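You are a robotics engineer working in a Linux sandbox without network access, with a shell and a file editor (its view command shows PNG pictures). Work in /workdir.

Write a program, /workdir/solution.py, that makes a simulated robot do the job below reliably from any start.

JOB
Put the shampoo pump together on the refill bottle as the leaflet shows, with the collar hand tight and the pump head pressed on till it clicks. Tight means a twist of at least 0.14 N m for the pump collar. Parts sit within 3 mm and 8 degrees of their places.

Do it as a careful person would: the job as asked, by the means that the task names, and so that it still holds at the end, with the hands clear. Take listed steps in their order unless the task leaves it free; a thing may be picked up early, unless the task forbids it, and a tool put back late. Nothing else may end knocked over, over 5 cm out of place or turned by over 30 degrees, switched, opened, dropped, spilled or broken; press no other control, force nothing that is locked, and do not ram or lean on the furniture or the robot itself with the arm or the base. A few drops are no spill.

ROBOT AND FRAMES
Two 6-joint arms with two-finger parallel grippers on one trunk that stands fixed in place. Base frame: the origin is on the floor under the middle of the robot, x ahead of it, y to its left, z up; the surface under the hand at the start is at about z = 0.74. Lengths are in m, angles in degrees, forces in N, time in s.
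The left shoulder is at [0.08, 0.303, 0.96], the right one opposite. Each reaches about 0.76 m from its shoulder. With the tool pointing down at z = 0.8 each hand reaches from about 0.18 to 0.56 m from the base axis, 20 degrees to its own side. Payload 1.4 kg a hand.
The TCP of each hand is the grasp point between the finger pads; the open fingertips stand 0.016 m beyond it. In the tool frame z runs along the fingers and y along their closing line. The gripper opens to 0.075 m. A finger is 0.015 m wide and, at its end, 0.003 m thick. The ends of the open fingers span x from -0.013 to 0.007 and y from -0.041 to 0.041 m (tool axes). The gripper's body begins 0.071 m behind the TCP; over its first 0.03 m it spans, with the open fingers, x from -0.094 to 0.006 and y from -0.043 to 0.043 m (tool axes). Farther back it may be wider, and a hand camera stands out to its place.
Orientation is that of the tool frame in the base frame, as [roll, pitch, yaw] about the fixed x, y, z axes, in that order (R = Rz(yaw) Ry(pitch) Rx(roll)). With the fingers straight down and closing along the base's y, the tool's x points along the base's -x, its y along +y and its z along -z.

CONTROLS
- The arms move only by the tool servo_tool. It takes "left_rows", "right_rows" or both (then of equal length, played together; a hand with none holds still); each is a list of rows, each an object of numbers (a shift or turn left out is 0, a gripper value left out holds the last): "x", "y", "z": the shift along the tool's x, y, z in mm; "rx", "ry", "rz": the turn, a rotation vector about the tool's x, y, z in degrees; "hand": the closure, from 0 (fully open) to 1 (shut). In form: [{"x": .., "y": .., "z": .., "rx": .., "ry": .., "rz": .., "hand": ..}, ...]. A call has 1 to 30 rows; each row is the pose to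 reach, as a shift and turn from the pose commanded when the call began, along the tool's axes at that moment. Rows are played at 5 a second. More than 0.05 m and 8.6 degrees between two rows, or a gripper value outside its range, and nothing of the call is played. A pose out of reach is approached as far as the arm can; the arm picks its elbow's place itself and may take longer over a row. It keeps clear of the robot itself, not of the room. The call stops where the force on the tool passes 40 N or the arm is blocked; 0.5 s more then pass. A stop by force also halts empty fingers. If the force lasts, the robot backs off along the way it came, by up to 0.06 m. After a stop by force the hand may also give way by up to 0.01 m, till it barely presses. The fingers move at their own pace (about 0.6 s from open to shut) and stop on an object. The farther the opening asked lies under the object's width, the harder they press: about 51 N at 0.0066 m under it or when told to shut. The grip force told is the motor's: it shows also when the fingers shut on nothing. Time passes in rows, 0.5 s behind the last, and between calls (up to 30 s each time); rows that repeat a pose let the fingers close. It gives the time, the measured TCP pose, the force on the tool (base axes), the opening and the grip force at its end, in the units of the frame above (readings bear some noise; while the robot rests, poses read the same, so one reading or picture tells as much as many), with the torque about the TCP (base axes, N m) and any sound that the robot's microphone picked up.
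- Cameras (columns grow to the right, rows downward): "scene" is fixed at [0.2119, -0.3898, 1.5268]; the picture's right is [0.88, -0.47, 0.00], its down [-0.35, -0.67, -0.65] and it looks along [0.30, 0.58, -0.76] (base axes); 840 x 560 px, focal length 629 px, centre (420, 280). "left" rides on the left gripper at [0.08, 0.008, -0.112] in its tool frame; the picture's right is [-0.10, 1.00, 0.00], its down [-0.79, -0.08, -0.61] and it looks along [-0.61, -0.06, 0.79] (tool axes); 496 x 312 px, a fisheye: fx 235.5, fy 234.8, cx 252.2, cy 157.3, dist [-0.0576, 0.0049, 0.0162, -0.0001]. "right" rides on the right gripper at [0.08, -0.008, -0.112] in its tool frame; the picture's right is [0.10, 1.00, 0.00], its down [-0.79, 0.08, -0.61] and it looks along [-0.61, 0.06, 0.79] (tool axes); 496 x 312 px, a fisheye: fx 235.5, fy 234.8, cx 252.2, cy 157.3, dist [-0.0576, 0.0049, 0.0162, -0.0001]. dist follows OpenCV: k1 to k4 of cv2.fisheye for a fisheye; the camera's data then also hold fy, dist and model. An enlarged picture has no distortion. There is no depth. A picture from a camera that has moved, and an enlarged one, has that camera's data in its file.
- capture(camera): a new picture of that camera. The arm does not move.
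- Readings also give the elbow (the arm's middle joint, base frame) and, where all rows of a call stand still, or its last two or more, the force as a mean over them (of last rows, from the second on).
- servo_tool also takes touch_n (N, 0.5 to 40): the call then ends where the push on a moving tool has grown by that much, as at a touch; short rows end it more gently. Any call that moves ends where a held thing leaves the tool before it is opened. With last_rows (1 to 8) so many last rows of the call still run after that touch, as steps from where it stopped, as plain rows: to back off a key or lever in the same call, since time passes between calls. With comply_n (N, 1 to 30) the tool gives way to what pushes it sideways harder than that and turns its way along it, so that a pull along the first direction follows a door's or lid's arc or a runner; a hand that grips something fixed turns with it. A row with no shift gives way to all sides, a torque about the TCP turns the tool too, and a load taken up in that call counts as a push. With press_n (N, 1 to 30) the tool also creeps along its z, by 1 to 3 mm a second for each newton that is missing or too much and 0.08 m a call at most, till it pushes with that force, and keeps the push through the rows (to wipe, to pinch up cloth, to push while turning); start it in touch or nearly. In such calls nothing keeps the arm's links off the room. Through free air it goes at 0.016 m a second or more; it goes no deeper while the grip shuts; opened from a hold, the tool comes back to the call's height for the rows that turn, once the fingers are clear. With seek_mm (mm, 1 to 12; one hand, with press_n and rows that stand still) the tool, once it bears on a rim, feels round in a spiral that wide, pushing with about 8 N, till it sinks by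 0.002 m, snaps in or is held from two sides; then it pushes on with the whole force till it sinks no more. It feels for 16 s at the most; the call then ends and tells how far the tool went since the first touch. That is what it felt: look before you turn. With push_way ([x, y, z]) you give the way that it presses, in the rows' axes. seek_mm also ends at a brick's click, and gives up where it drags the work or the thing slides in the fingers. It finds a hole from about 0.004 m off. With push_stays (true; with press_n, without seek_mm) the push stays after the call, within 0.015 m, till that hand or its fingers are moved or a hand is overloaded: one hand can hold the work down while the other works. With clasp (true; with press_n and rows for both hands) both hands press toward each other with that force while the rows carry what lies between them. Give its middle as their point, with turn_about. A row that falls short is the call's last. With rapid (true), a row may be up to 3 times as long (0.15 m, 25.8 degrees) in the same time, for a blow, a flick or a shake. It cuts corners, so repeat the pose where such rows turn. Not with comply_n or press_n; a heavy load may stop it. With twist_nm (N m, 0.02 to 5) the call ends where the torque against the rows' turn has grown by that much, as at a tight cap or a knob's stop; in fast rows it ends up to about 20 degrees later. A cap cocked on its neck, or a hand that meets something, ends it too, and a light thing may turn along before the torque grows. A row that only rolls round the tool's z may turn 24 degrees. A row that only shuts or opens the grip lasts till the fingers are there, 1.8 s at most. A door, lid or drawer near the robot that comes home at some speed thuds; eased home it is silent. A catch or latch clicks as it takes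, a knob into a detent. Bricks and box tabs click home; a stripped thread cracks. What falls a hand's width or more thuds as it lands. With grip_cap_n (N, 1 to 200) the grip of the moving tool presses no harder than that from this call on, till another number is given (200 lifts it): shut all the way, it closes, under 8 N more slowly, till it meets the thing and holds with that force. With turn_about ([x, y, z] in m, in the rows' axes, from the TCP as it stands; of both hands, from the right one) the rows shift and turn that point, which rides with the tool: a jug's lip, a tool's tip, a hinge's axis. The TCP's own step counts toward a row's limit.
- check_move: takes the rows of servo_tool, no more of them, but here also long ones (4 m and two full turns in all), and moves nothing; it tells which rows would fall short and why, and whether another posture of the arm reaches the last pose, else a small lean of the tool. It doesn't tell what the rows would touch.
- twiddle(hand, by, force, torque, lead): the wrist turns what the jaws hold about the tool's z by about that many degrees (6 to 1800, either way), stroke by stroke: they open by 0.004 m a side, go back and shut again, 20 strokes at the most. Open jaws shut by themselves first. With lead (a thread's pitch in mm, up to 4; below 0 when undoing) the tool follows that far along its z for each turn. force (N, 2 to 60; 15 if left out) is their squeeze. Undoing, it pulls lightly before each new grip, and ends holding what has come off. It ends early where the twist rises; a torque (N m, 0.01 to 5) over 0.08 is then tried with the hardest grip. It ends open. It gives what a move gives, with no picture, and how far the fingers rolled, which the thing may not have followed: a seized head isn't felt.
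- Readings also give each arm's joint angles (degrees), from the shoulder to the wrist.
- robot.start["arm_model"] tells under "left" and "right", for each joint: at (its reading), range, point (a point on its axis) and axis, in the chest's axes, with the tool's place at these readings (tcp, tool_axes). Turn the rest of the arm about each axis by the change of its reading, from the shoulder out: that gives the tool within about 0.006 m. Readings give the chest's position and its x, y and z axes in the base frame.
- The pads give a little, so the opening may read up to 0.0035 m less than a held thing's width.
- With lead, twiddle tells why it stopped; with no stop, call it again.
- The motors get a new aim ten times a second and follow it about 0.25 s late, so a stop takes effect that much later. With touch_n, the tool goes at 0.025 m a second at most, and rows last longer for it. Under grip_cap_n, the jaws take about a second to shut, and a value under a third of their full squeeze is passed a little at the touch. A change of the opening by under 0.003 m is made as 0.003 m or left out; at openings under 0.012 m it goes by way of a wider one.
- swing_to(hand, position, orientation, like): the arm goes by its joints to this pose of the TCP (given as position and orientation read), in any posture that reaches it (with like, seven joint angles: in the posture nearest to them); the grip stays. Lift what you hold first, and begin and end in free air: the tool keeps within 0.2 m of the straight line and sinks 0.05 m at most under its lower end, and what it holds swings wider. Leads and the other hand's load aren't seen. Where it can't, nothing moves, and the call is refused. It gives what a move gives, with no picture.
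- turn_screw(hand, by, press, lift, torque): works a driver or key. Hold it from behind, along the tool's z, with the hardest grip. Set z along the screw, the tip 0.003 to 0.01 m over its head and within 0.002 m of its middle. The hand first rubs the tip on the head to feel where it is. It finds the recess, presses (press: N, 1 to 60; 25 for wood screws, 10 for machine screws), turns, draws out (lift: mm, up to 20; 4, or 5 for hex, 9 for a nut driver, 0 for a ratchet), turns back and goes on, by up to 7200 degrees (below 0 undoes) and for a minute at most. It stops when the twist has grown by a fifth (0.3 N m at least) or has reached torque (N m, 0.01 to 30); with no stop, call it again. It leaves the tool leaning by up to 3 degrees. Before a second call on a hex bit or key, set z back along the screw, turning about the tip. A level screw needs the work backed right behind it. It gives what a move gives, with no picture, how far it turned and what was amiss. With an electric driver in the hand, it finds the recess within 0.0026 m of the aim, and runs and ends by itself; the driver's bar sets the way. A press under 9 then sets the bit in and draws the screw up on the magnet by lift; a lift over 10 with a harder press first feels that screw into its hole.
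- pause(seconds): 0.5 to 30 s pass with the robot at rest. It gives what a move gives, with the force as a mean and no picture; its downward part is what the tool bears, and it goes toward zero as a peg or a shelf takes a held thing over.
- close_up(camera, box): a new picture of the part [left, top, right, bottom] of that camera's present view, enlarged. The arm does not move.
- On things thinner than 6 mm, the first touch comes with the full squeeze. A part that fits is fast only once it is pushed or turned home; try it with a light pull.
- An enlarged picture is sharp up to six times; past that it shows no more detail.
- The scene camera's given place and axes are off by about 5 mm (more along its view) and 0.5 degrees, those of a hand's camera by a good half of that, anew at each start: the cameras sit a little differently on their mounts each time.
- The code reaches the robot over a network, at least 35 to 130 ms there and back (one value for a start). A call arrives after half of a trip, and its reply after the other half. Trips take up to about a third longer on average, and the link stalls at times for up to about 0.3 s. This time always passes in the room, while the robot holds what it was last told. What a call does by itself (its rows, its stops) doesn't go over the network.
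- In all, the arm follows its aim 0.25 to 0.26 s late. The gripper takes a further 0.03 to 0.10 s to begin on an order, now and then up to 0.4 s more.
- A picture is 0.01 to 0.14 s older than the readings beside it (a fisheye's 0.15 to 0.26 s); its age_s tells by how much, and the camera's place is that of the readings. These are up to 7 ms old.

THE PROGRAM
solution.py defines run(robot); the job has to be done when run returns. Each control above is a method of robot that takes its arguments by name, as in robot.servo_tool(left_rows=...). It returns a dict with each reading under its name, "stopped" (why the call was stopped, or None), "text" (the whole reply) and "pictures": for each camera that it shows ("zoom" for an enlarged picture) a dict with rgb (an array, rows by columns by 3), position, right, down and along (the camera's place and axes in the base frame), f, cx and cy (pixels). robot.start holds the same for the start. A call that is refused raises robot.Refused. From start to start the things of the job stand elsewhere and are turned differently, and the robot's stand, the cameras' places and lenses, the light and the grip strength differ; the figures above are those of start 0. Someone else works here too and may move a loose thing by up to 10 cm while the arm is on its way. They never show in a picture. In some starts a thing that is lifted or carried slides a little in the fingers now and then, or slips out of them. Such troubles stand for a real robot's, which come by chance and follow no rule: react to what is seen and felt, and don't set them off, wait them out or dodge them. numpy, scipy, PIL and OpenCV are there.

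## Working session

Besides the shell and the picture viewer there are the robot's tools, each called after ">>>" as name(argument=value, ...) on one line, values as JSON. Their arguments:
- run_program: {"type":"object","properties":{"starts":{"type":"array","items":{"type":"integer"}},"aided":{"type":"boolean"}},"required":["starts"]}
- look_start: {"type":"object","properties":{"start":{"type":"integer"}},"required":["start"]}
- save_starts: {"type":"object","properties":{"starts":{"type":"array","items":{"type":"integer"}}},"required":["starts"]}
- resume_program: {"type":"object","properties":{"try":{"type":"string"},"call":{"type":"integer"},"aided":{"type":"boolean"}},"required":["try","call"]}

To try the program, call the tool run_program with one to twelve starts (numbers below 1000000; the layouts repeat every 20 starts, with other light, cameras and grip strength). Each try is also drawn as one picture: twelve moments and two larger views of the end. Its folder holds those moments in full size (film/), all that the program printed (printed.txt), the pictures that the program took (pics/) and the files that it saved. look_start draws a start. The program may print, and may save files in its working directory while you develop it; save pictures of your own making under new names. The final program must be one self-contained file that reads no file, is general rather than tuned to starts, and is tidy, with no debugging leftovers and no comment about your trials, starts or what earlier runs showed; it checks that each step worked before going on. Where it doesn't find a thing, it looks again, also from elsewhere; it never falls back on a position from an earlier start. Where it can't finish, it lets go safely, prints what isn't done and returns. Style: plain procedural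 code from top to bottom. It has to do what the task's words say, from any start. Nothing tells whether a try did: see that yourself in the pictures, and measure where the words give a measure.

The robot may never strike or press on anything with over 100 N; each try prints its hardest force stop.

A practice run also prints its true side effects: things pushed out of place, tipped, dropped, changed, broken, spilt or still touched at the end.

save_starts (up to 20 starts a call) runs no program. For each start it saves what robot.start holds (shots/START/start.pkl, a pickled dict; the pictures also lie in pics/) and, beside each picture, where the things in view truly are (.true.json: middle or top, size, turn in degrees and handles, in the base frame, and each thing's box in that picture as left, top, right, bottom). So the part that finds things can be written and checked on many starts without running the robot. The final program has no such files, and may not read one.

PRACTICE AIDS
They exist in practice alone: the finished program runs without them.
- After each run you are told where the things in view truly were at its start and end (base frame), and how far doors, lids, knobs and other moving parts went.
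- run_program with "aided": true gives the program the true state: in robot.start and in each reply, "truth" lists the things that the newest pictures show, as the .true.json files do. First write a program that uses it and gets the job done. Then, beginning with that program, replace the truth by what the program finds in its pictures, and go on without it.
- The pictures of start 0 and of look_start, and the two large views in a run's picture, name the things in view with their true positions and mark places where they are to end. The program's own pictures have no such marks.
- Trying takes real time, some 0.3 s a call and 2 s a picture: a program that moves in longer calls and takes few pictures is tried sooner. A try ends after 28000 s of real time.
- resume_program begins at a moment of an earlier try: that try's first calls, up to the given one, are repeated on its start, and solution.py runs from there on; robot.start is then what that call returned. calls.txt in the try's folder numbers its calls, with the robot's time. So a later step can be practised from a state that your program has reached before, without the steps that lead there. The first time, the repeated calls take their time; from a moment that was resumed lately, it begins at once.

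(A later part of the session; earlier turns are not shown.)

View /workdir/pics/v.png

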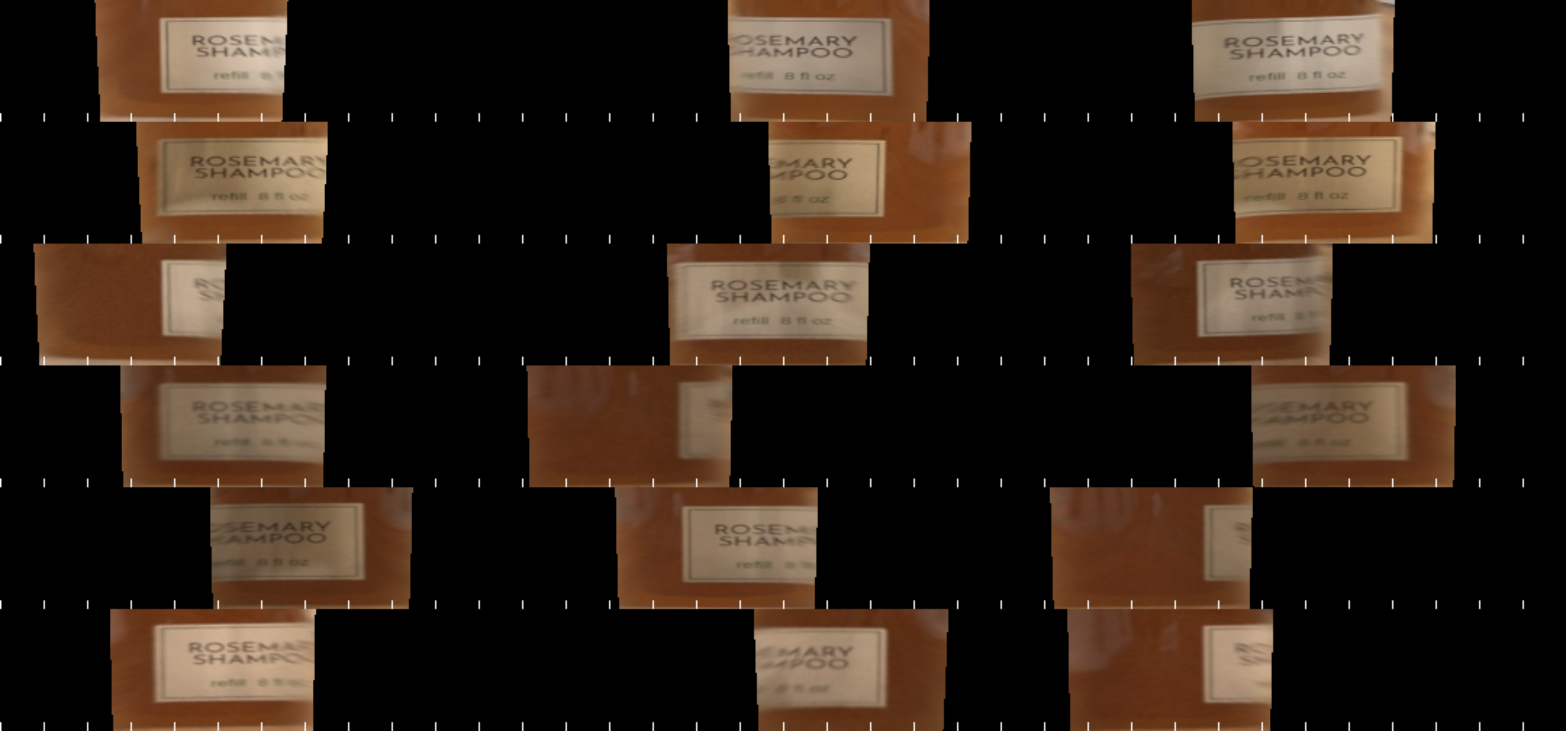

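```bash
cd /workdir && ls -la . src dev data | head -150 && wc -l src/*.py && cat build.py
```

```text
.:
total 136
drwxr-xr-x  9 agent agent  4096 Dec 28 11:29 .
drwxr-xr-x 22 root  root   4096 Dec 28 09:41 ..
-rw-r--r--  1 agent agent   540 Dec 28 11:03 build.py
drwxr-xr-x  2 agent agent  4096 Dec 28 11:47 data
drwxr-xr-x  2 agent agent  4096 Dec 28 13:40 dev
drwxr-xr-x  2 agent agent  4096 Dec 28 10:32 pics
drwxr-xr-x 59 agent agent  4096 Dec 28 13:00 runs
drwxr-xr-x 22 agent agent  4096 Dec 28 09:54 shots
-rw-r--r--  1 agent agent 86821 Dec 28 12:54 solution.py
drwxr-xr-x  2 agent agent  4096 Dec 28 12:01 src
drwxr-xr-x  3 agent agent  4096 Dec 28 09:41 start0
-rw-r--r--  1 agent agent  1081 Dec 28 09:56 survey.py

data:
total 297784
drwxr-xr-x 2 agent agent     4096 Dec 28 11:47 .
drwxr-xr-x 9 agent agent     4096 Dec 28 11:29 ..
-rw-r--r-- 1 agent agent    10734 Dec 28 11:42 found0.pkl
-rw-r--r-- 1 agent agent    10734 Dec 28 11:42 found1.pkl
-rw-r--r-- 1 agent agent    10734 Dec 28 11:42 found10.pkl
-rw-r--r-- 1 agent agent    10567 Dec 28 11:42 found11.pkl
-rw-r--r-- 1 agent agent    10734 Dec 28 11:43 found12.pkl
-rw-r--r-- 1 agent agent    10567 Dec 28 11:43 found13.pkl
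-rw-r--r-- 1 agent agent    10567 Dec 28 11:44 found14.pkl
-rw-r--r-- 1 agent agent    10734 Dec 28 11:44 found15.pkl
-rw-r--r-- 1 agent agent    10734 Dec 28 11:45 found16.pkl
-rw-r--r-- 1 agent agent    10734 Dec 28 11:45 found17.pkl
-rw-r--r-- 1 agent agent    10734 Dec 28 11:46 found18.pkl
-rw-r--r-- 1 agent agent    10734 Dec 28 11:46 found19.pkl
-rw-r--r-- 1 agent agent    10734 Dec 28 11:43 found2.pkl
-rw-r--r-- 1 agent agent    10734 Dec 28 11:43 found3.pkl
-rw-r--r-- 1 agent agent    10734 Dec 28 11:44 found4.pkl
-rw-r--r-- 1 agent agent    10734 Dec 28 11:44 found5.pkl
-rw-r--r-- 1 agent agent    10734 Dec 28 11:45 found6.pkl
-rw-r--r-- 1 agent agent    10734 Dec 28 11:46 found7.pkl
-rw-r--r-- 1 agent agent    10734 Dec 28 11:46 found8.pkl
-rw-r--r-- 1 agent agent    10734 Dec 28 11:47 found9.pkl
-rw-r--r-- 1 agent agent  1477721 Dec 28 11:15 left_tips0.pkl
-rw-r--r-- 1 agent agent  1477721 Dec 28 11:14 left_tips1.pkl
-rw-r--r-- 1 agent agent  1477721 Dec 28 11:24 left_tips10.pkl
-rw-r--r-- 1 agent agent  1477721 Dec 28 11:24 left_tips11.pkl
-rw-r--r-- 1 agent agent  1477721 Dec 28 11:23 left_tips12.pkl
-rw-r--r-- 1 agent agent  1477721 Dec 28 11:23 left_tips13.pkl
-rw-r--r-- 1 agent agent  1477721 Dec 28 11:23 left_tips14.pkl
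-rw-r--r-- 1 agent agent  1477721 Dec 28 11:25 left_tips15.pkl
-rw-r--r-- 1 agent agent  1477721 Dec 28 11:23 left_tips16.pkl
-rw-r--r-- 1 agent agent  1477721 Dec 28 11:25 left_tips17.pkl
-rw-r--r-- 1 agent agent  1477721 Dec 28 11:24 left_tips18.pkl
-rw-r--r-- 1 agent agent  1477721 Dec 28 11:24 left_tips19.pkl
-rw-r--r-- 1 agent agent  1477721 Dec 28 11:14 left_tips2.pkl
-rw-r--r-- 1 agent agent  1477721 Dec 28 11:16 left_tips3.pkl
-rw-r--r-- 1 agent agent  1477721 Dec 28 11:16 left_tips4.pkl
-rw-r--r-- 1 agent agent  1477721 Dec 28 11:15 left_tips5.pkl
-rw-r--r-- 1 agent agent  1477721 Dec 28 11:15 left_tips6.pkl
-rw-r--r-- 1 agent agent  1477721 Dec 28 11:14 left_tips7.pkl
-rw-r--r-- 1 agent agent  1477721 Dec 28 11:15 left_tips8.pkl
-rw-r--r-- 1 agent agent  1477721 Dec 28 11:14 left_tips9.pkl
-rw-r--r-- 1 agent agent     1463 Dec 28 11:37 raw0.pkl
-rw-r--r-- 1 agent agent     1463 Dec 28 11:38 raw1.pkl
-rw-r--r-- 1 agent agent     1463 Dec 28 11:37 raw10.pkl
-rw-r--r-- 1 agent agent     1463 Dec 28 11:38 raw11.pkl
-rw-r--r-- 1 agent agent     1463 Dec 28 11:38 raw12.pkl
-rw-r--r-- 1 agent agent     1463 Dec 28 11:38 raw13.pkl
-rw-r--r-- 1 agent agent     1463 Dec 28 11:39 raw14.pkl
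-rw-r--r-- 1 agent agent     1463 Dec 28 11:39 raw15.pkl
-rw-r--r-- 1 agent agent     1463 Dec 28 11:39 raw16.pkl
-rw-r--r-- 1 agent agent     1463 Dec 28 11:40 raw17.pkl
-rw-r--r-- 1 agent agent     1463 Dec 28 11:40 raw18.pkl
-rw-r--r-- 1 agent agent     1463 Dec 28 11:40 raw19.pkl
-rw-r--r-- 1 agent agent     1463 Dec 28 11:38 raw2.pkl
-rw-r--r-- 1 agent agent     1463 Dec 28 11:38 raw3.pkl
-rw-r--r-- 1 agent agent     1463 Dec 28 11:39 raw4.pkl
-rw-r--r-- 1 agent agent     1463 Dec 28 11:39 raw5.pkl
-rw-r--r-- 1 agent agent     1463 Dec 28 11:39 raw6.pkl
-rw-r--r-- 1 agent agent     1463 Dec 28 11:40 raw7.pkl
-rw-r--r-- 1 agent agent     1463 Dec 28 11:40 raw8.pkl
-rw-r--r-- 1 agent agent     1463 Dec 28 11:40 raw9.pkl
-rw-r--r-- 1 agent agent  1477721 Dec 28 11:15 right_tips0.pkl
-rw-r--r-- 1 agent agent  1477721 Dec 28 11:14 right_tips1.pkl
-rw-r--r-- 1 agent agent  1477721 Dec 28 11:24 right_tips10.pkl
-rw-r--r-- 1 agent agent  1477721 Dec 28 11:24 right_tips11.pkl
-rw-r--r-- 1 agent agent  1477721 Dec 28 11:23 right_tips12.pkl
-rw-r--r-- 1 agent agent  1477721 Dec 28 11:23 right_tips13.pkl
-rw-r--r-- 1 agent agent  1477721 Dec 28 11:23 right_tips14.pkl
-rw-r--r-- 1 agent agent  1477721 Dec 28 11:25 right_tips15.pkl
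-rw-r--r-- 1 agent agent  1477721 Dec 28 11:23 right_tips16.pkl
-rw-r--r-- 1 agent agent  1477721 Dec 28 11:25 right_tips17.pkl
-rw-r--r-- 1 agent agent  1477721 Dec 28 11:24 right_tips18.pkl
-rw-r--r-- 1 agent agent  1477721 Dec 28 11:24 right_tips19.pkl
-rw-r--r-- 1 agent agent  1477721 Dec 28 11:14 right_tips2.pkl
-rw-r--r-- 1 agent agent  1477721 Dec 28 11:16 right_tips3.pkl
-rw-r--r-- 1 agent agent  1477721 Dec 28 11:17 right_tips4.pkl
-rw-r--r-- 1 agent agent  1477721 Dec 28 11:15 right_tips5.pkl
-rw-r--r-- 1 agent agent  1477721 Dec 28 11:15 right_tips6.pkl
-rw-r--r-- 1 agent agent  1477721 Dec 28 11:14 right_tips7.pkl
-rw-r--r-- 1 agent agent  1477721 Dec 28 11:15 right_tips8.pkl
-rw-r--r-- 1 agent agent  1477721 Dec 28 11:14 right_tips9.pkl
-rw-r--r-- 1 agent agent 12280601 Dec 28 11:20 survey0.pkl
-rw-r--r-- 1 agent agent 12341576 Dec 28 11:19 survey1.pkl
-rw-r--r-- 1 agent agent 12005569 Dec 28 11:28 survey10.pkl
-rw-r--r-- 1 agent agent 12074633 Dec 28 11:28 survey11.pkl
-rw-r--r-- 1 agent agent 12080202 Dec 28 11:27 survey12.pkl
-rw-r--r-- 1 agent agent 12670582 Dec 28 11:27 survey13.pkl
-rw-r--r-- 1 agent agent 12280173 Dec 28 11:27 survey14.pkl
-rw-r--r-- 1 agent agent 12504229 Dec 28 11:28 survey15.pkl
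-rw-r--r-- 1 agent agent 11995126 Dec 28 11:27 survey16.pkl
-rw-r--r-- 1 agent agent 12143415 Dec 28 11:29 survey17.pkl
-rw-r--r-- 1 agent agent 11732427 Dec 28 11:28 survey18.pkl
-rw-r--r-- 1 agent agent 12192936 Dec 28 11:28 survey19.pkl
-rw-r--r-- 1 agent agent 12955709 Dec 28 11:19 survey2.pkl
-rw-r--r-- 1 agent agent 12237699 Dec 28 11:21 survey3.pkl
-rw-r--r-- 1 agent agent 12948312 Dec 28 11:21 survey4.pkl
-rw-r--r-- 1 agent agent 12099919 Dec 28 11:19 survey5.pkl
-rw-r--r-- 1 agent agent 12599223 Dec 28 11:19 survey6.pkl
-rw-r--r-- 1 agent agent 12291514 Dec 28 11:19 survey7.pkl
-rw-r--r-- 1 agent agent 12260318 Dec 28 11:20 survey8.pkl
-rw-r--r-- 1 agent agent 11710119 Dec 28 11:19 survey9.pkl

dev:
total 4588
drwxr-xr-x 2 agent agent    4096 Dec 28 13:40 .
drwxr-xr-x 9 agent agent    4096 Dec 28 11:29 ..
-rw-r--r-- 1 agent agent     164 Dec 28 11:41 all.sh
-rw-r--r-- 1 agent agent    4877 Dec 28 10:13 ba.py
-rw-r--r-- 1 agent agent    1357 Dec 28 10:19 ba2.py
-rw-r--r-- 1 agent agent    4051 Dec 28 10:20 ba3.py
-rw-r--r-- 1 agent agent    3256 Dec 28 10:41 ba4.py
-rw-r--r-- 1 agent agent    1010 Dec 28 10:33 cal005.pkl
-rw-r--r-- 1 agent agent    1670 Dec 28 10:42 cal005b.pkl
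-rw-r--r-- 1 agent agent    1206 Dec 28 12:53 dyn.py
-rw-r--r-- 1 agent agent    1691 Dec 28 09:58 e1.py
-rw-r--r-- 1 agent agent    1539 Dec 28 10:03 e2.py
-rw-r--r-- 1 agent agent    4624 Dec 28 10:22 e3.py
-rw-r--r-- 1 agent agent     967 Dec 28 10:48 e4.py
-rw-r--r-- 1 agent agent     582 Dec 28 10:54 f4.py
-rw-r--r-- 1 agent agent    2404 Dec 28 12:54 fake.py
-rw-r--r-- 1 agent agent    1617 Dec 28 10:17 fit1.py
-rw-r--r-- 1 agent agent  182011 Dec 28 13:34 fr.pkl
-rw-r--r-- 1 agent agent    2010 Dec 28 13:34 fr.py
-rw-r--r-- 1 agent agent    1690 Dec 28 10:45 geo.py
-rw-r--r-- 1 agent agent    1706 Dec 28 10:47 geo2.py
-rw-r--r-- 1 agent agent    5442 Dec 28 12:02 hook.py
-rw-r--r-- 1 agent agent    1954 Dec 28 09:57 kin.py
-rw-r--r-- 1 agent agent     997 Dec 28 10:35 leaf.py
-rw-r--r-- 1 agent agent    1828 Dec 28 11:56 lib.py
-rw-r--r-- 1 agent agent     644 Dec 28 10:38 m1.py
-rw-r--r-- 1 agent agent     992 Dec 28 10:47 m10.py
  173 src/a_base.py
  131 src/c_shape.py
   62 src/d_models.py
  141 src/e_fit.py
  183 src/f_robot.py
  121 src/h_calib.py
  213 src/i_find.py
  233 src/j_plan.py
   37 src/k_survey.py
  150 src/l_look.py
  144 src/m_hands.py
 1588 total
"""build.py final | build.py [dev/experiment.py]  -> solution.py"""
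import glob,sys,re
src=''.join(open(f).read() for f in sorted(glob.glob('/workdir/src/*.py')))
if sys.argv[1:]==['final']:
    src=''.join(l for l in src.splitlines(True) if not l.rstrip().endswith('# DEBUG'))
else:
    src+='\n\n'+open('/workdir/dev/hook.py').read()
    if sys.argv[1:]: src+='\n\n'+open(sys.argv[1]).read()
    src+='\nrun=hooked(run)\n'
compile(src,'solution.py','exec')
open('/workdir/solution.py','w').write(src)
print(len(src.splitlines()),'lines')
```

```bash
cd /workdir && cat src/a_base.py src/c_shape.py src/d_models.py
```

```text
"""Assemble the shampoo pump on its refill bottle. Lengths are in mm, angles in degrees."""
import functools
import itertools

import cv2
import numpy as np
from scipy.ndimage import map_coordinates
from scipy.sparse import coo_matrix
from scipy.sparse.csgraph import connected_components
from scipy.spatial import ConvexHull
from scipy.spatial.transform import Rotation

RAD = np.pi / 180
UP = np.array([0.0, 0.0, 1.0])
TABLE = 740.0


# ---------------------------------------------------------------- poses

def rot(vector):
    return Rotation.from_rotvec(np.asarray(vector, float) * RAD).as_matrix()


def rotvec(R):
    return Rotation.from_matrix(R[..., :3, :3]).as_rotvec() / RAD


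def pose(R=np.eye(3), p=(0, 0, 0)):
    T = np.eye(4)
    T[:3, :3], T[:3, 3] = R[:3, :3], p
    return T


def shift(x=0.0, y=0.0, z=0.0):
    return pose(p=(x, y, z))


def turn(axis, angle):
    i, j = (axis + 1) % 3, (axis + 2) % 3
    T = np.eye(4)
    T[i, i] = T[j, j] = np.cos(angle * RAD)
    T[j, i] = np.sin(angle * RAD)
    T[i, j] = -T[j, i]
    return T


def rx(angle):
    return turn(0, angle)


def ry(angle):
    return turn(1, angle)


def rz(angle):
    return turn(2, angle)


def inv(T):
    return pose(T[:3, :3].T, -T[:3, :3].T @ T[:3, 3])


def at(T, points):
    return np.asarray(points, float) @ T[:3, :3].T + T[:3, 3]


def norm(v):
    return np.sqrt(np.einsum("...i,...i", v, v))


def unit(v):
    v = np.asarray(v, float)
    return v / np.maximum(norm(v), 1e-9)[..., None]


def angle_between(a, b):
    return np.degrees(np.arccos(np.clip(unit(a) @ unit(b), -1, 1)))


def tipping(a, b):
    """The shortest rotation that takes direction a to direction b."""
    return rot(unit(np.cross(a, b) + [1e-9, 0, 0]) * angle_between(a, b))


def moved(T, frame, step):
    """T after a shift and a turn that are given in the axes of frame, about its origin."""
    return frame @ pose(rot(step[3:]), step[:3]) @ inv(frame) @ T


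def nudged(T, step):
    """T after a shift and a turn about its own origin, in base axes."""
    return moved(T, shift(*T[:3, 3]), step)


def gap(A, B):
    """The step that nudges A onto B."""
    return np.r_[B[:3, 3] - A[:3, 3], rotvec(B[:3, :3] @ A[:3, :3].T)]


def heading(v):
    return np.degrees(np.arctan2(v[1], v[0]))


def wrap(angle):
    return (angle + 180) % 360 - 180


# ---------------------------------------------------------------- arms

SIDE = {"left": 1, "right": -1}
OTHER = {"left": "right", "right": "left"}
LOW = np.array([-148.0, -88, 2, -88, 2, -118])
HIGH = np.array([173.0, 118, 175, 88, 178, 118])
SHOULDER, UPPER_ARM, FOREARM, ELBOW_BEND, WRIST = 20.0, 264.0, 252.3, 13.76, 74.0
HAND = np.array([44.0, 0, 166.3])
FLEX = np.array([0, 0.04, 0.15, 0.25, 0.55, 0])  # degrees of give per N m of weight


def chain(hand, q):
    """The tool pose at the joint angles q, with a point on each joint and its axis."""
    s = SIDE[hand]
    j1 = shift(60, 300 * s, 960) @ rz(-s * q[0])
    j2 = j1 @ shift(SHOULDER) @ ry(q[1])
    j3 = j2 @ shift(z=UPPER_ARM) @ ry(q[2] - ELBOW_BEND)
    j4 = j3 @ shift(z=FOREARM) @ ry(q[3] + ELBOW_BEND)
    j5 = j4 @ shift(z=WRIST) @ rx(-s * (q[4] - 90))
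    j6 = j5 @ rz(-s * q[5])
    points = np.array([j[:3, 3] for j in (j1, j2, j3, j4, j5, j6)])
    axes = np.array([-s * UP, j2[:3, 1], j2[:3, 1], j2[:3, 1], -s * j5[:3, 0], -s * j6[:3, 2]])
    return j6 @ shift(*HAND), points, axes


def forward(hand, q):
    return chain(hand, q)[0]


def inverse(hand, T):
    """Joint angles for the tool pose T, or None where it is out of reach."""
    s = SIDE[hand]
    w = at(T, -HAND) - [60, 300 * s, 960]
    swing = heading(w)
    z = rz(-swing)[:3, :3] @ T[:3, 2]
    pitch = np.degrees(np.arctan2(z[0], z[2])) % 360
    lean = np.degrees(np.arcsin(np.clip(z[1], -1, 1)))
    out = np.hypot(w[0], w[1]) - SHOULDER - WRIST * np.sin(pitch * RAD)
    up = w[2] - WRIST * np.cos(pitch * RAD)
    c = (out ** 2 + up ** 2 - UPPER_ARM ** 2 - FOREARM ** 2) / (2 * UPPER_ARM * FOREARM)
    if abs(c) > 1:
        return None
    elbow = np.arccos(c)
    q2 = np.degrees(np.arctan2(out, up) - np.arctan2(FOREARM * np.sin(elbow), UPPER_ARM + FOREARM * c))
    q3 = np.degrees(elbow) + ELBOW_BEND
    roll = heading((rz(swing) @ ry(pitch) @ rx(-lean))[:3, :3].T @ T[:3, 0])
    return np.array([-s * swing, q2, q3, pitch - q2 - q3, 90 + s * lean, -s * roll])


def sag(hand, q):
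    """How far the arm's own weight bends each joint past its motor."""
    T, points, axes = chain(hand, q)
    centres = np.vstack([(points[1:4] + points[2:5]) / 2, at(T, [[-44, 0, -140], [-40, 0, -90]])])
    weights = np.array([11.8, 9.8, 4.4, 3.9, 3.9]) * np.triu(np.ones((6, 5)), -1)
    lever = (weights @ centres - weights.sum(1)[:, None] * points) / 1000
    return FLEX * (lever[:, 0] * axes[:, 1] - lever[:, 1] * axes[:, 0])


def read_pose(reply, hand):
    R = Rotation.from_euler("xyz", reply[hand + "_orientation"], degrees=True).as_matrix()
    return pose(R, np.array(reply[hand + "_position"]) * 1000)


def read_joints(reply, hand):
    return np.delete(np.array(reply[hand + "_joint angles"], float), 2)



# ---------------------------------------------------------------- shapes

CELL = 0.25


def box(low, high):
    return np.array(list(itertools.product(*zip(low, high))), float)


def disc(radius, z, x=0.0, y=0.0, count=16):
    a = np.linspace(0, 2 * np.pi, count, endpoint=False)
    return np.c_[x + radius * np.cos(a), y + radius * np.sin(a), np.full(count, z)]


def stud(radius, low, high, x, y):
    return np.vstack([disc(radius, z, x, y, 10) for z in (low, high)])


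def skin(corners, spacing):
    """Points spread over the faces of a convex block."""
    points = []
    for a, b, c in corners[ConvexHull(corners).simplices]:
        n = int(max(norm(b - a), norm(c - a), norm(c - b)) / spacing) + 1
        points += [a + (i * (b - a) + j * (c - a)) / n for i in range(n + 1) for j in range(n + 1 - i)]
    points = np.array(points)
    return np.vstack([corners, points[np.unique((points // spacing), axis=0, return_index=True)[1]]])


def solid(colour, profile=(), blocks=(), spacing=1.5, wiry=False):
    """A body made of a closed (radius, height) profile turned about z and of convex blocks.

    Its edges are listed as rows of point, tangent and the normals of the two faces that meet there.
    """
    ring = np.array(profile, float).reshape(-1, 2)
    body = {"profile": ring, "normals": unit(np.roll(ring, -1, 0) - ring)[:, ::-1] * [1, -1],
            "planes": [], "spacing": spacing, "colour": colour, "wiry": wiry}
    body["pieces"] = [np.vstack([disc(*a), disc(*b)]) for a, b in zip(ring, ring[1:]) if a[1] != b[1]] + list(blocks)
    edges = []
    for (r, z), before, after in zip(ring, np.roll(body["normals"], 1, 0), body["normals"]):
        a = np.linspace(0, 2 * np.pi, int(2 * np.pi * r / spacing), endpoint=False)
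        out = np.c_[np.cos(a), np.sin(a), 0 * a]
        edges.append(np.stack([out * r + UP * z, np.cross(UP, out), out * before[0] + UP * before[1],
                               out * after[0] + UP * after[1]], 1))
    if len(ring):
        body["field"] = profile_field(ring)
    for corners in blocks:
        hull = ConvexHull(corners)
        normals = hull.equations[:, :3]
        body["planes"].append(np.unique(hull.equations.round(4), axis=0))
        for face, k in np.ndindex(hull.neighbors.shape):
            other = hull.neighbors[face, k]
            if face < other and normals[face] @ normals[other] < 0.9999:
                a, b = hull.points[np.delete(hull.simplices[face], k)]
                edges.append([[p, unit(b - a), normals[face], normals[other]] for p in dots(a, b, spacing)])
    edges = np.concatenate(edges)
    body["edges"] = edges[distance(body, edges[:, 0] + 0.4 * (edges[:, 2] + edges[:, 3])) > 0.1]
    body["middle"] = (edges[:, 0].min(0) + edges[:, 0].max(0)) / 2
    body["half"] = abs(np.vstack(body["pieces"]) - body["middle"]).max(0)
    body["radius"] = norm(edges[:, 0] - body["middle"]).max()
    return body


def dots(a, b, spacing):
    count = max(int(norm(b - a) / spacing + 0.5), 1)
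    return a + (np.arange(count)[:, None] + 0.5) / count * (b - a)


def profile_field(ring):
    """Signed distances to a profile on a grid that reaches 5 mm beyond it."""
    r, z = np.meshgrid(np.arange(0, ring[:, 0].max() + 5, CELL), np.arange(-5, ring[:, 1].max() + 5, CELL))
    grid = np.stack([r, z], -1)
    nearest, inside = np.full(r.shape, np.inf), np.zeros(r.shape, bool)
    for a, b in zip(ring, np.roll(ring, -1, 0)):
        if a[0] or b[0]:
            t = np.clip((grid - a) @ (b - a) / ((b - a) @ (b - a)), 0, 1)
            nearest = np.minimum(nearest, norm(grid - a - t[..., None] * (b - a)))
        if a[1] != b[1]:
            inside ^= ((a[1] > z) != (b[1] > z)) & (r < a[0] + (z - a[1]) * (b[0] - a[0]) / (b[1] - a[1]))
    return np.where(inside, -nearest, nearest)


def distance(body, points):
    """Signed distance from points in the body's frame to the body."""
    d = np.full(points.shape[:-1], np.inf)
    if "field" in body:
        r, z = np.hypot(points[..., 0], points[..., 1]) / CELL, (points[..., 2] + 5) / CELL
        rows, columns = body["field"].shape
        i, j = np.minimum(np.maximum(z, 0), rows - 1), np.minimum(r, columns - 1)
        d = body["field"][(i + 0.5).astype(int), (j + 0.5).astype(int)] + 0.9 * CELL * np.hypot(z - i, r - j)
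    for planes in body["planes"]:
        d = np.minimum(d, (points @ planes[:, :3].T + planes[:, 3]).max(-1))
    return d


def outline(body, eye):
    """The edges that face an eye in the body's frame: points, tangents, outward ways, and which are contours."""
    point, tangent, first, second = body["edges"].transpose(1, 0, 2)
    sight = unit(eye - point)
    a, b = (sight * first).sum(1), (sight * second).sum(1)
    contour = (a > 0) != (b > 0)
    keep = contour | ((np.minimum(a, b) > 0.2) & ((first * second).sum(1) < 0.8))
    rows = [(point[keep], tangent[keep], (first + second)[keep], contour[keep])]
    ring, away = body["profile"], np.hypot(eye[0], eye[1])
    for start, end, (out, up) in zip(ring, np.roll(ring, -1, 0), body["normals"]):
        c = (out * start[0] + up * (start[1] - eye[2])) / (out * away + 1e-9)
        if out > 0.05 and abs(c) < 1:
            along = dots(start, end, body["spacing"])
            for a in heading(eye) * RAD + np.arccos(c) * np.array([-1, 1]):
                frame, ones = np.array([[np.cos(a), np.sin(a), 0], UP]), np.ones((len(along), 1))
                rows.append((along @ frame, ones * ([-up, out] @ frame), ones * ([out, up] @ frame), ones[:, 0] > 0))
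    return [np.concatenate(column) for column in zip(*rows)]


def hidden(points, eye, body, T, margin):
    """Which points have the body at T, grown by margin, between them and the eye."""
    points, eye = at(inv(T), points), at(inv(T), eye)
    way, length = unit(eye - points), norm(eye - points)
    nearest = ((body["middle"] - points) * way).sum(1)
    half = (body["radius"] + max(margin, 0)) ** 2 - norm(body["middle"] - points) ** 2 + nearest ** 2
    half = np.sqrt(np.maximum(half, 0))
    t, end = np.maximum(nearest - half, 0.7), np.minimum(nearest + half, length)
    blocked = np.zeros(len(points), bool)
    live = np.flatnonzero(t < end)
    while len(live):
        d = distance(body, points[live] + t[live, None] * way[live]) - margin
        blocked[live[d < 0]] = True
        t[live] += np.maximum(d, 1.2)
        live = live[(d >= 0) & (t[live] < end[live])]
    return blocked


# ---------------------------------------------------------------- the things and the grippers

def sphere(radius, height):
    return [(radius * np.sin(a * RAD) * (a < 180), height - radius * np.cos(a * RAD)) for a in range(0, 181, 20)]


# Each body stands on z = 0 the way up that it is built in. The nozzle, and the bottle's label turned by 90, face x.
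VALVE_BOARD = [box((-85, -75, 0), (85, 75, 8)), box((-15.5, 25, 7), (15.5, 56, 80))]
PLUNGER_BOARD = [box((-80, -75, 0), (80, 75, 8))]
BODIES = {
    "bottle": solid("amber", [(0, 0), (26.5, 0), (28.6, 2.5), (28.6, 84), (27.6, 89.4), (22.4, 98), (18.5, 104.3),
                              (18.5, 122), (16.3, 122), (16.3, 3), (0, 3)], spacing=2.5),
    "seal": solid("red", [(12.7, 0), (14.2, 0), (15.6, 1.4), (15.6, 6), (18.5, 6), (18.5, 11), (13.7, 11),
                          (12.7, 10)]),
    "barrel": solid("white", [(0, 0), (2.4, 0), (3.5, 1), (3.5, 69), (9, 69), (12.25, 74), (12.25, 119), (18.3, 119),
                              (18.3, 123), (13, 123), (13, 131), (11, 131), (9.9, 129.8), (9.9, 75), (0, 75)]),
    "ball": solid("grey", sphere(6.5, 6.5)),
    "spring": solid("white", [(0, 0), (8.9, 0), (8.9, 29.8), (0, 29.8)], wiry=True),
    "piston": solid("blue", [(0, 0), (7.8, 0), (9, 1.2), (9, 11), (8, 11.7), (5.9, 11.7), (5.9, 48.5), (4.5, 50),
                             (0, 50)]),
    "collar": solid("black", [(20, 0), (22.9, 0), (22.9, 30.5), (22, 33.3), (21, 35.5), (6.6, 35.5), (6.6, 32.3),
                              (20, 32.3)]),
    "head": solid("black", [(6.2, 0), (10.4, 0), (10.4, 12.4), (14, 12.4), (14, 21.8), (12, 24), (0, 24), (0, 12),
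                            (6.2, 12)], [box((12, -4, 14), (46, 4, 21)), box((39.5, -2.2, 8), (44, 2.2, 15))]),
    "valve board": solid("pine", blocks=VALVE_BOARD + [stud(6, 7, 16, 56, 32), stud(11.5, 7, 12, -51, -39)], spacing=8),
    "plunger board": solid("pine", blocks=PLUNGER_BOARD + [stud(6, 7, 16, -22, -42), stud(15, 7, 16, -43, 40)],
                           spacing=8),
}
for thing in BODIES.values():
    thing["skin"] = skin(np.vstack(thing["pieces"]), 7)
# What a camera makes out. Of the mirror-bright ball, that is the grey patch where it reflects the room.
LOOKS = {**BODIES, "ball": solid("grey", sphere(4.6, 8.9), spacing=1),
         "valve board": solid("pine", blocks=VALVE_BOARD, spacing=5),
         "plunger board": solid("pine", blocks=PLUNGER_BOARD, spacing=5)}
POST = solid("pine", blocks=VALVE_BOARD[1:], spacing=8)
PARTS = ["seal", "barrel", "ball", "spring", "piston", "collar", "head"]
BOARDS = ["valve board", "plunger board"]

OPEN = 75.0
# A finger's cross-sections in the tool frame: z, x from and to, thickness.
SECTIONS = [(15.5, -4.2, 4.4, 0.8), (14, -5.4, 6.1, 2.5), (-0.5, -18.3, 6.1, 5.1), (-12.5, -31, 6, 7.4),
            (-32.5, -51, 9.5, 13), (-48, -80, 13, 22), (-53, -94, 15, 27), (-64, -94, 15, 27)]


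def finger_blocks(side):
    cuts = [[(x, side * y, z) for x in (low, high) for y in (0, thick)] for z, low, high, thick in SECTIONS]
    return [np.array(sum(cuts[a:b], []), float) for a, b in ((0, 3), (2, 4), (3, 5), (4, 6), (5, 8))]


PALM_BLOCKS = [box((-94, -45, -88), (8, 45, -62)), stud(31, -170, -86, -44, 0), box((-96, -25, -122), (-70, 25, -86))]
CAMERA_BLOCKS = [box((-20, -14, -132), (70, 14, -114)), box((64, -25, -134), (100, 25, -96))]
PALM = solid("black", blocks=PALM_BLOCKS, spacing=20)
CAMERA = solid("black", blocks=CAMERA_BLOCKS, spacing=20)
FINGERS = {side: solid("black", blocks=finger_blocks(side), spacing=6) for side in (-1, 1)}
FINGERTIPS = {side: solid("black", blocks=finger_blocks(side)[:2], spacing=0.6) for side in (-1, 1)}
for fingertip in FINGERTIPS.values():
    fingertip["edges"] = fingertip["edges"][fingertip["edges"][:, 0, 2] > -5]
PALM_SKIN = np.vstack([skin(block, 14) for block in PALM_BLOCKS + CAMERA_BLOCKS])
FINGER_SKIN = np.vstack([skin(block, spacing) for block, spacing in zip(finger_blocks(1), (3, 5, 7, 10, 12))])
TIPS = shift(z=12)
```

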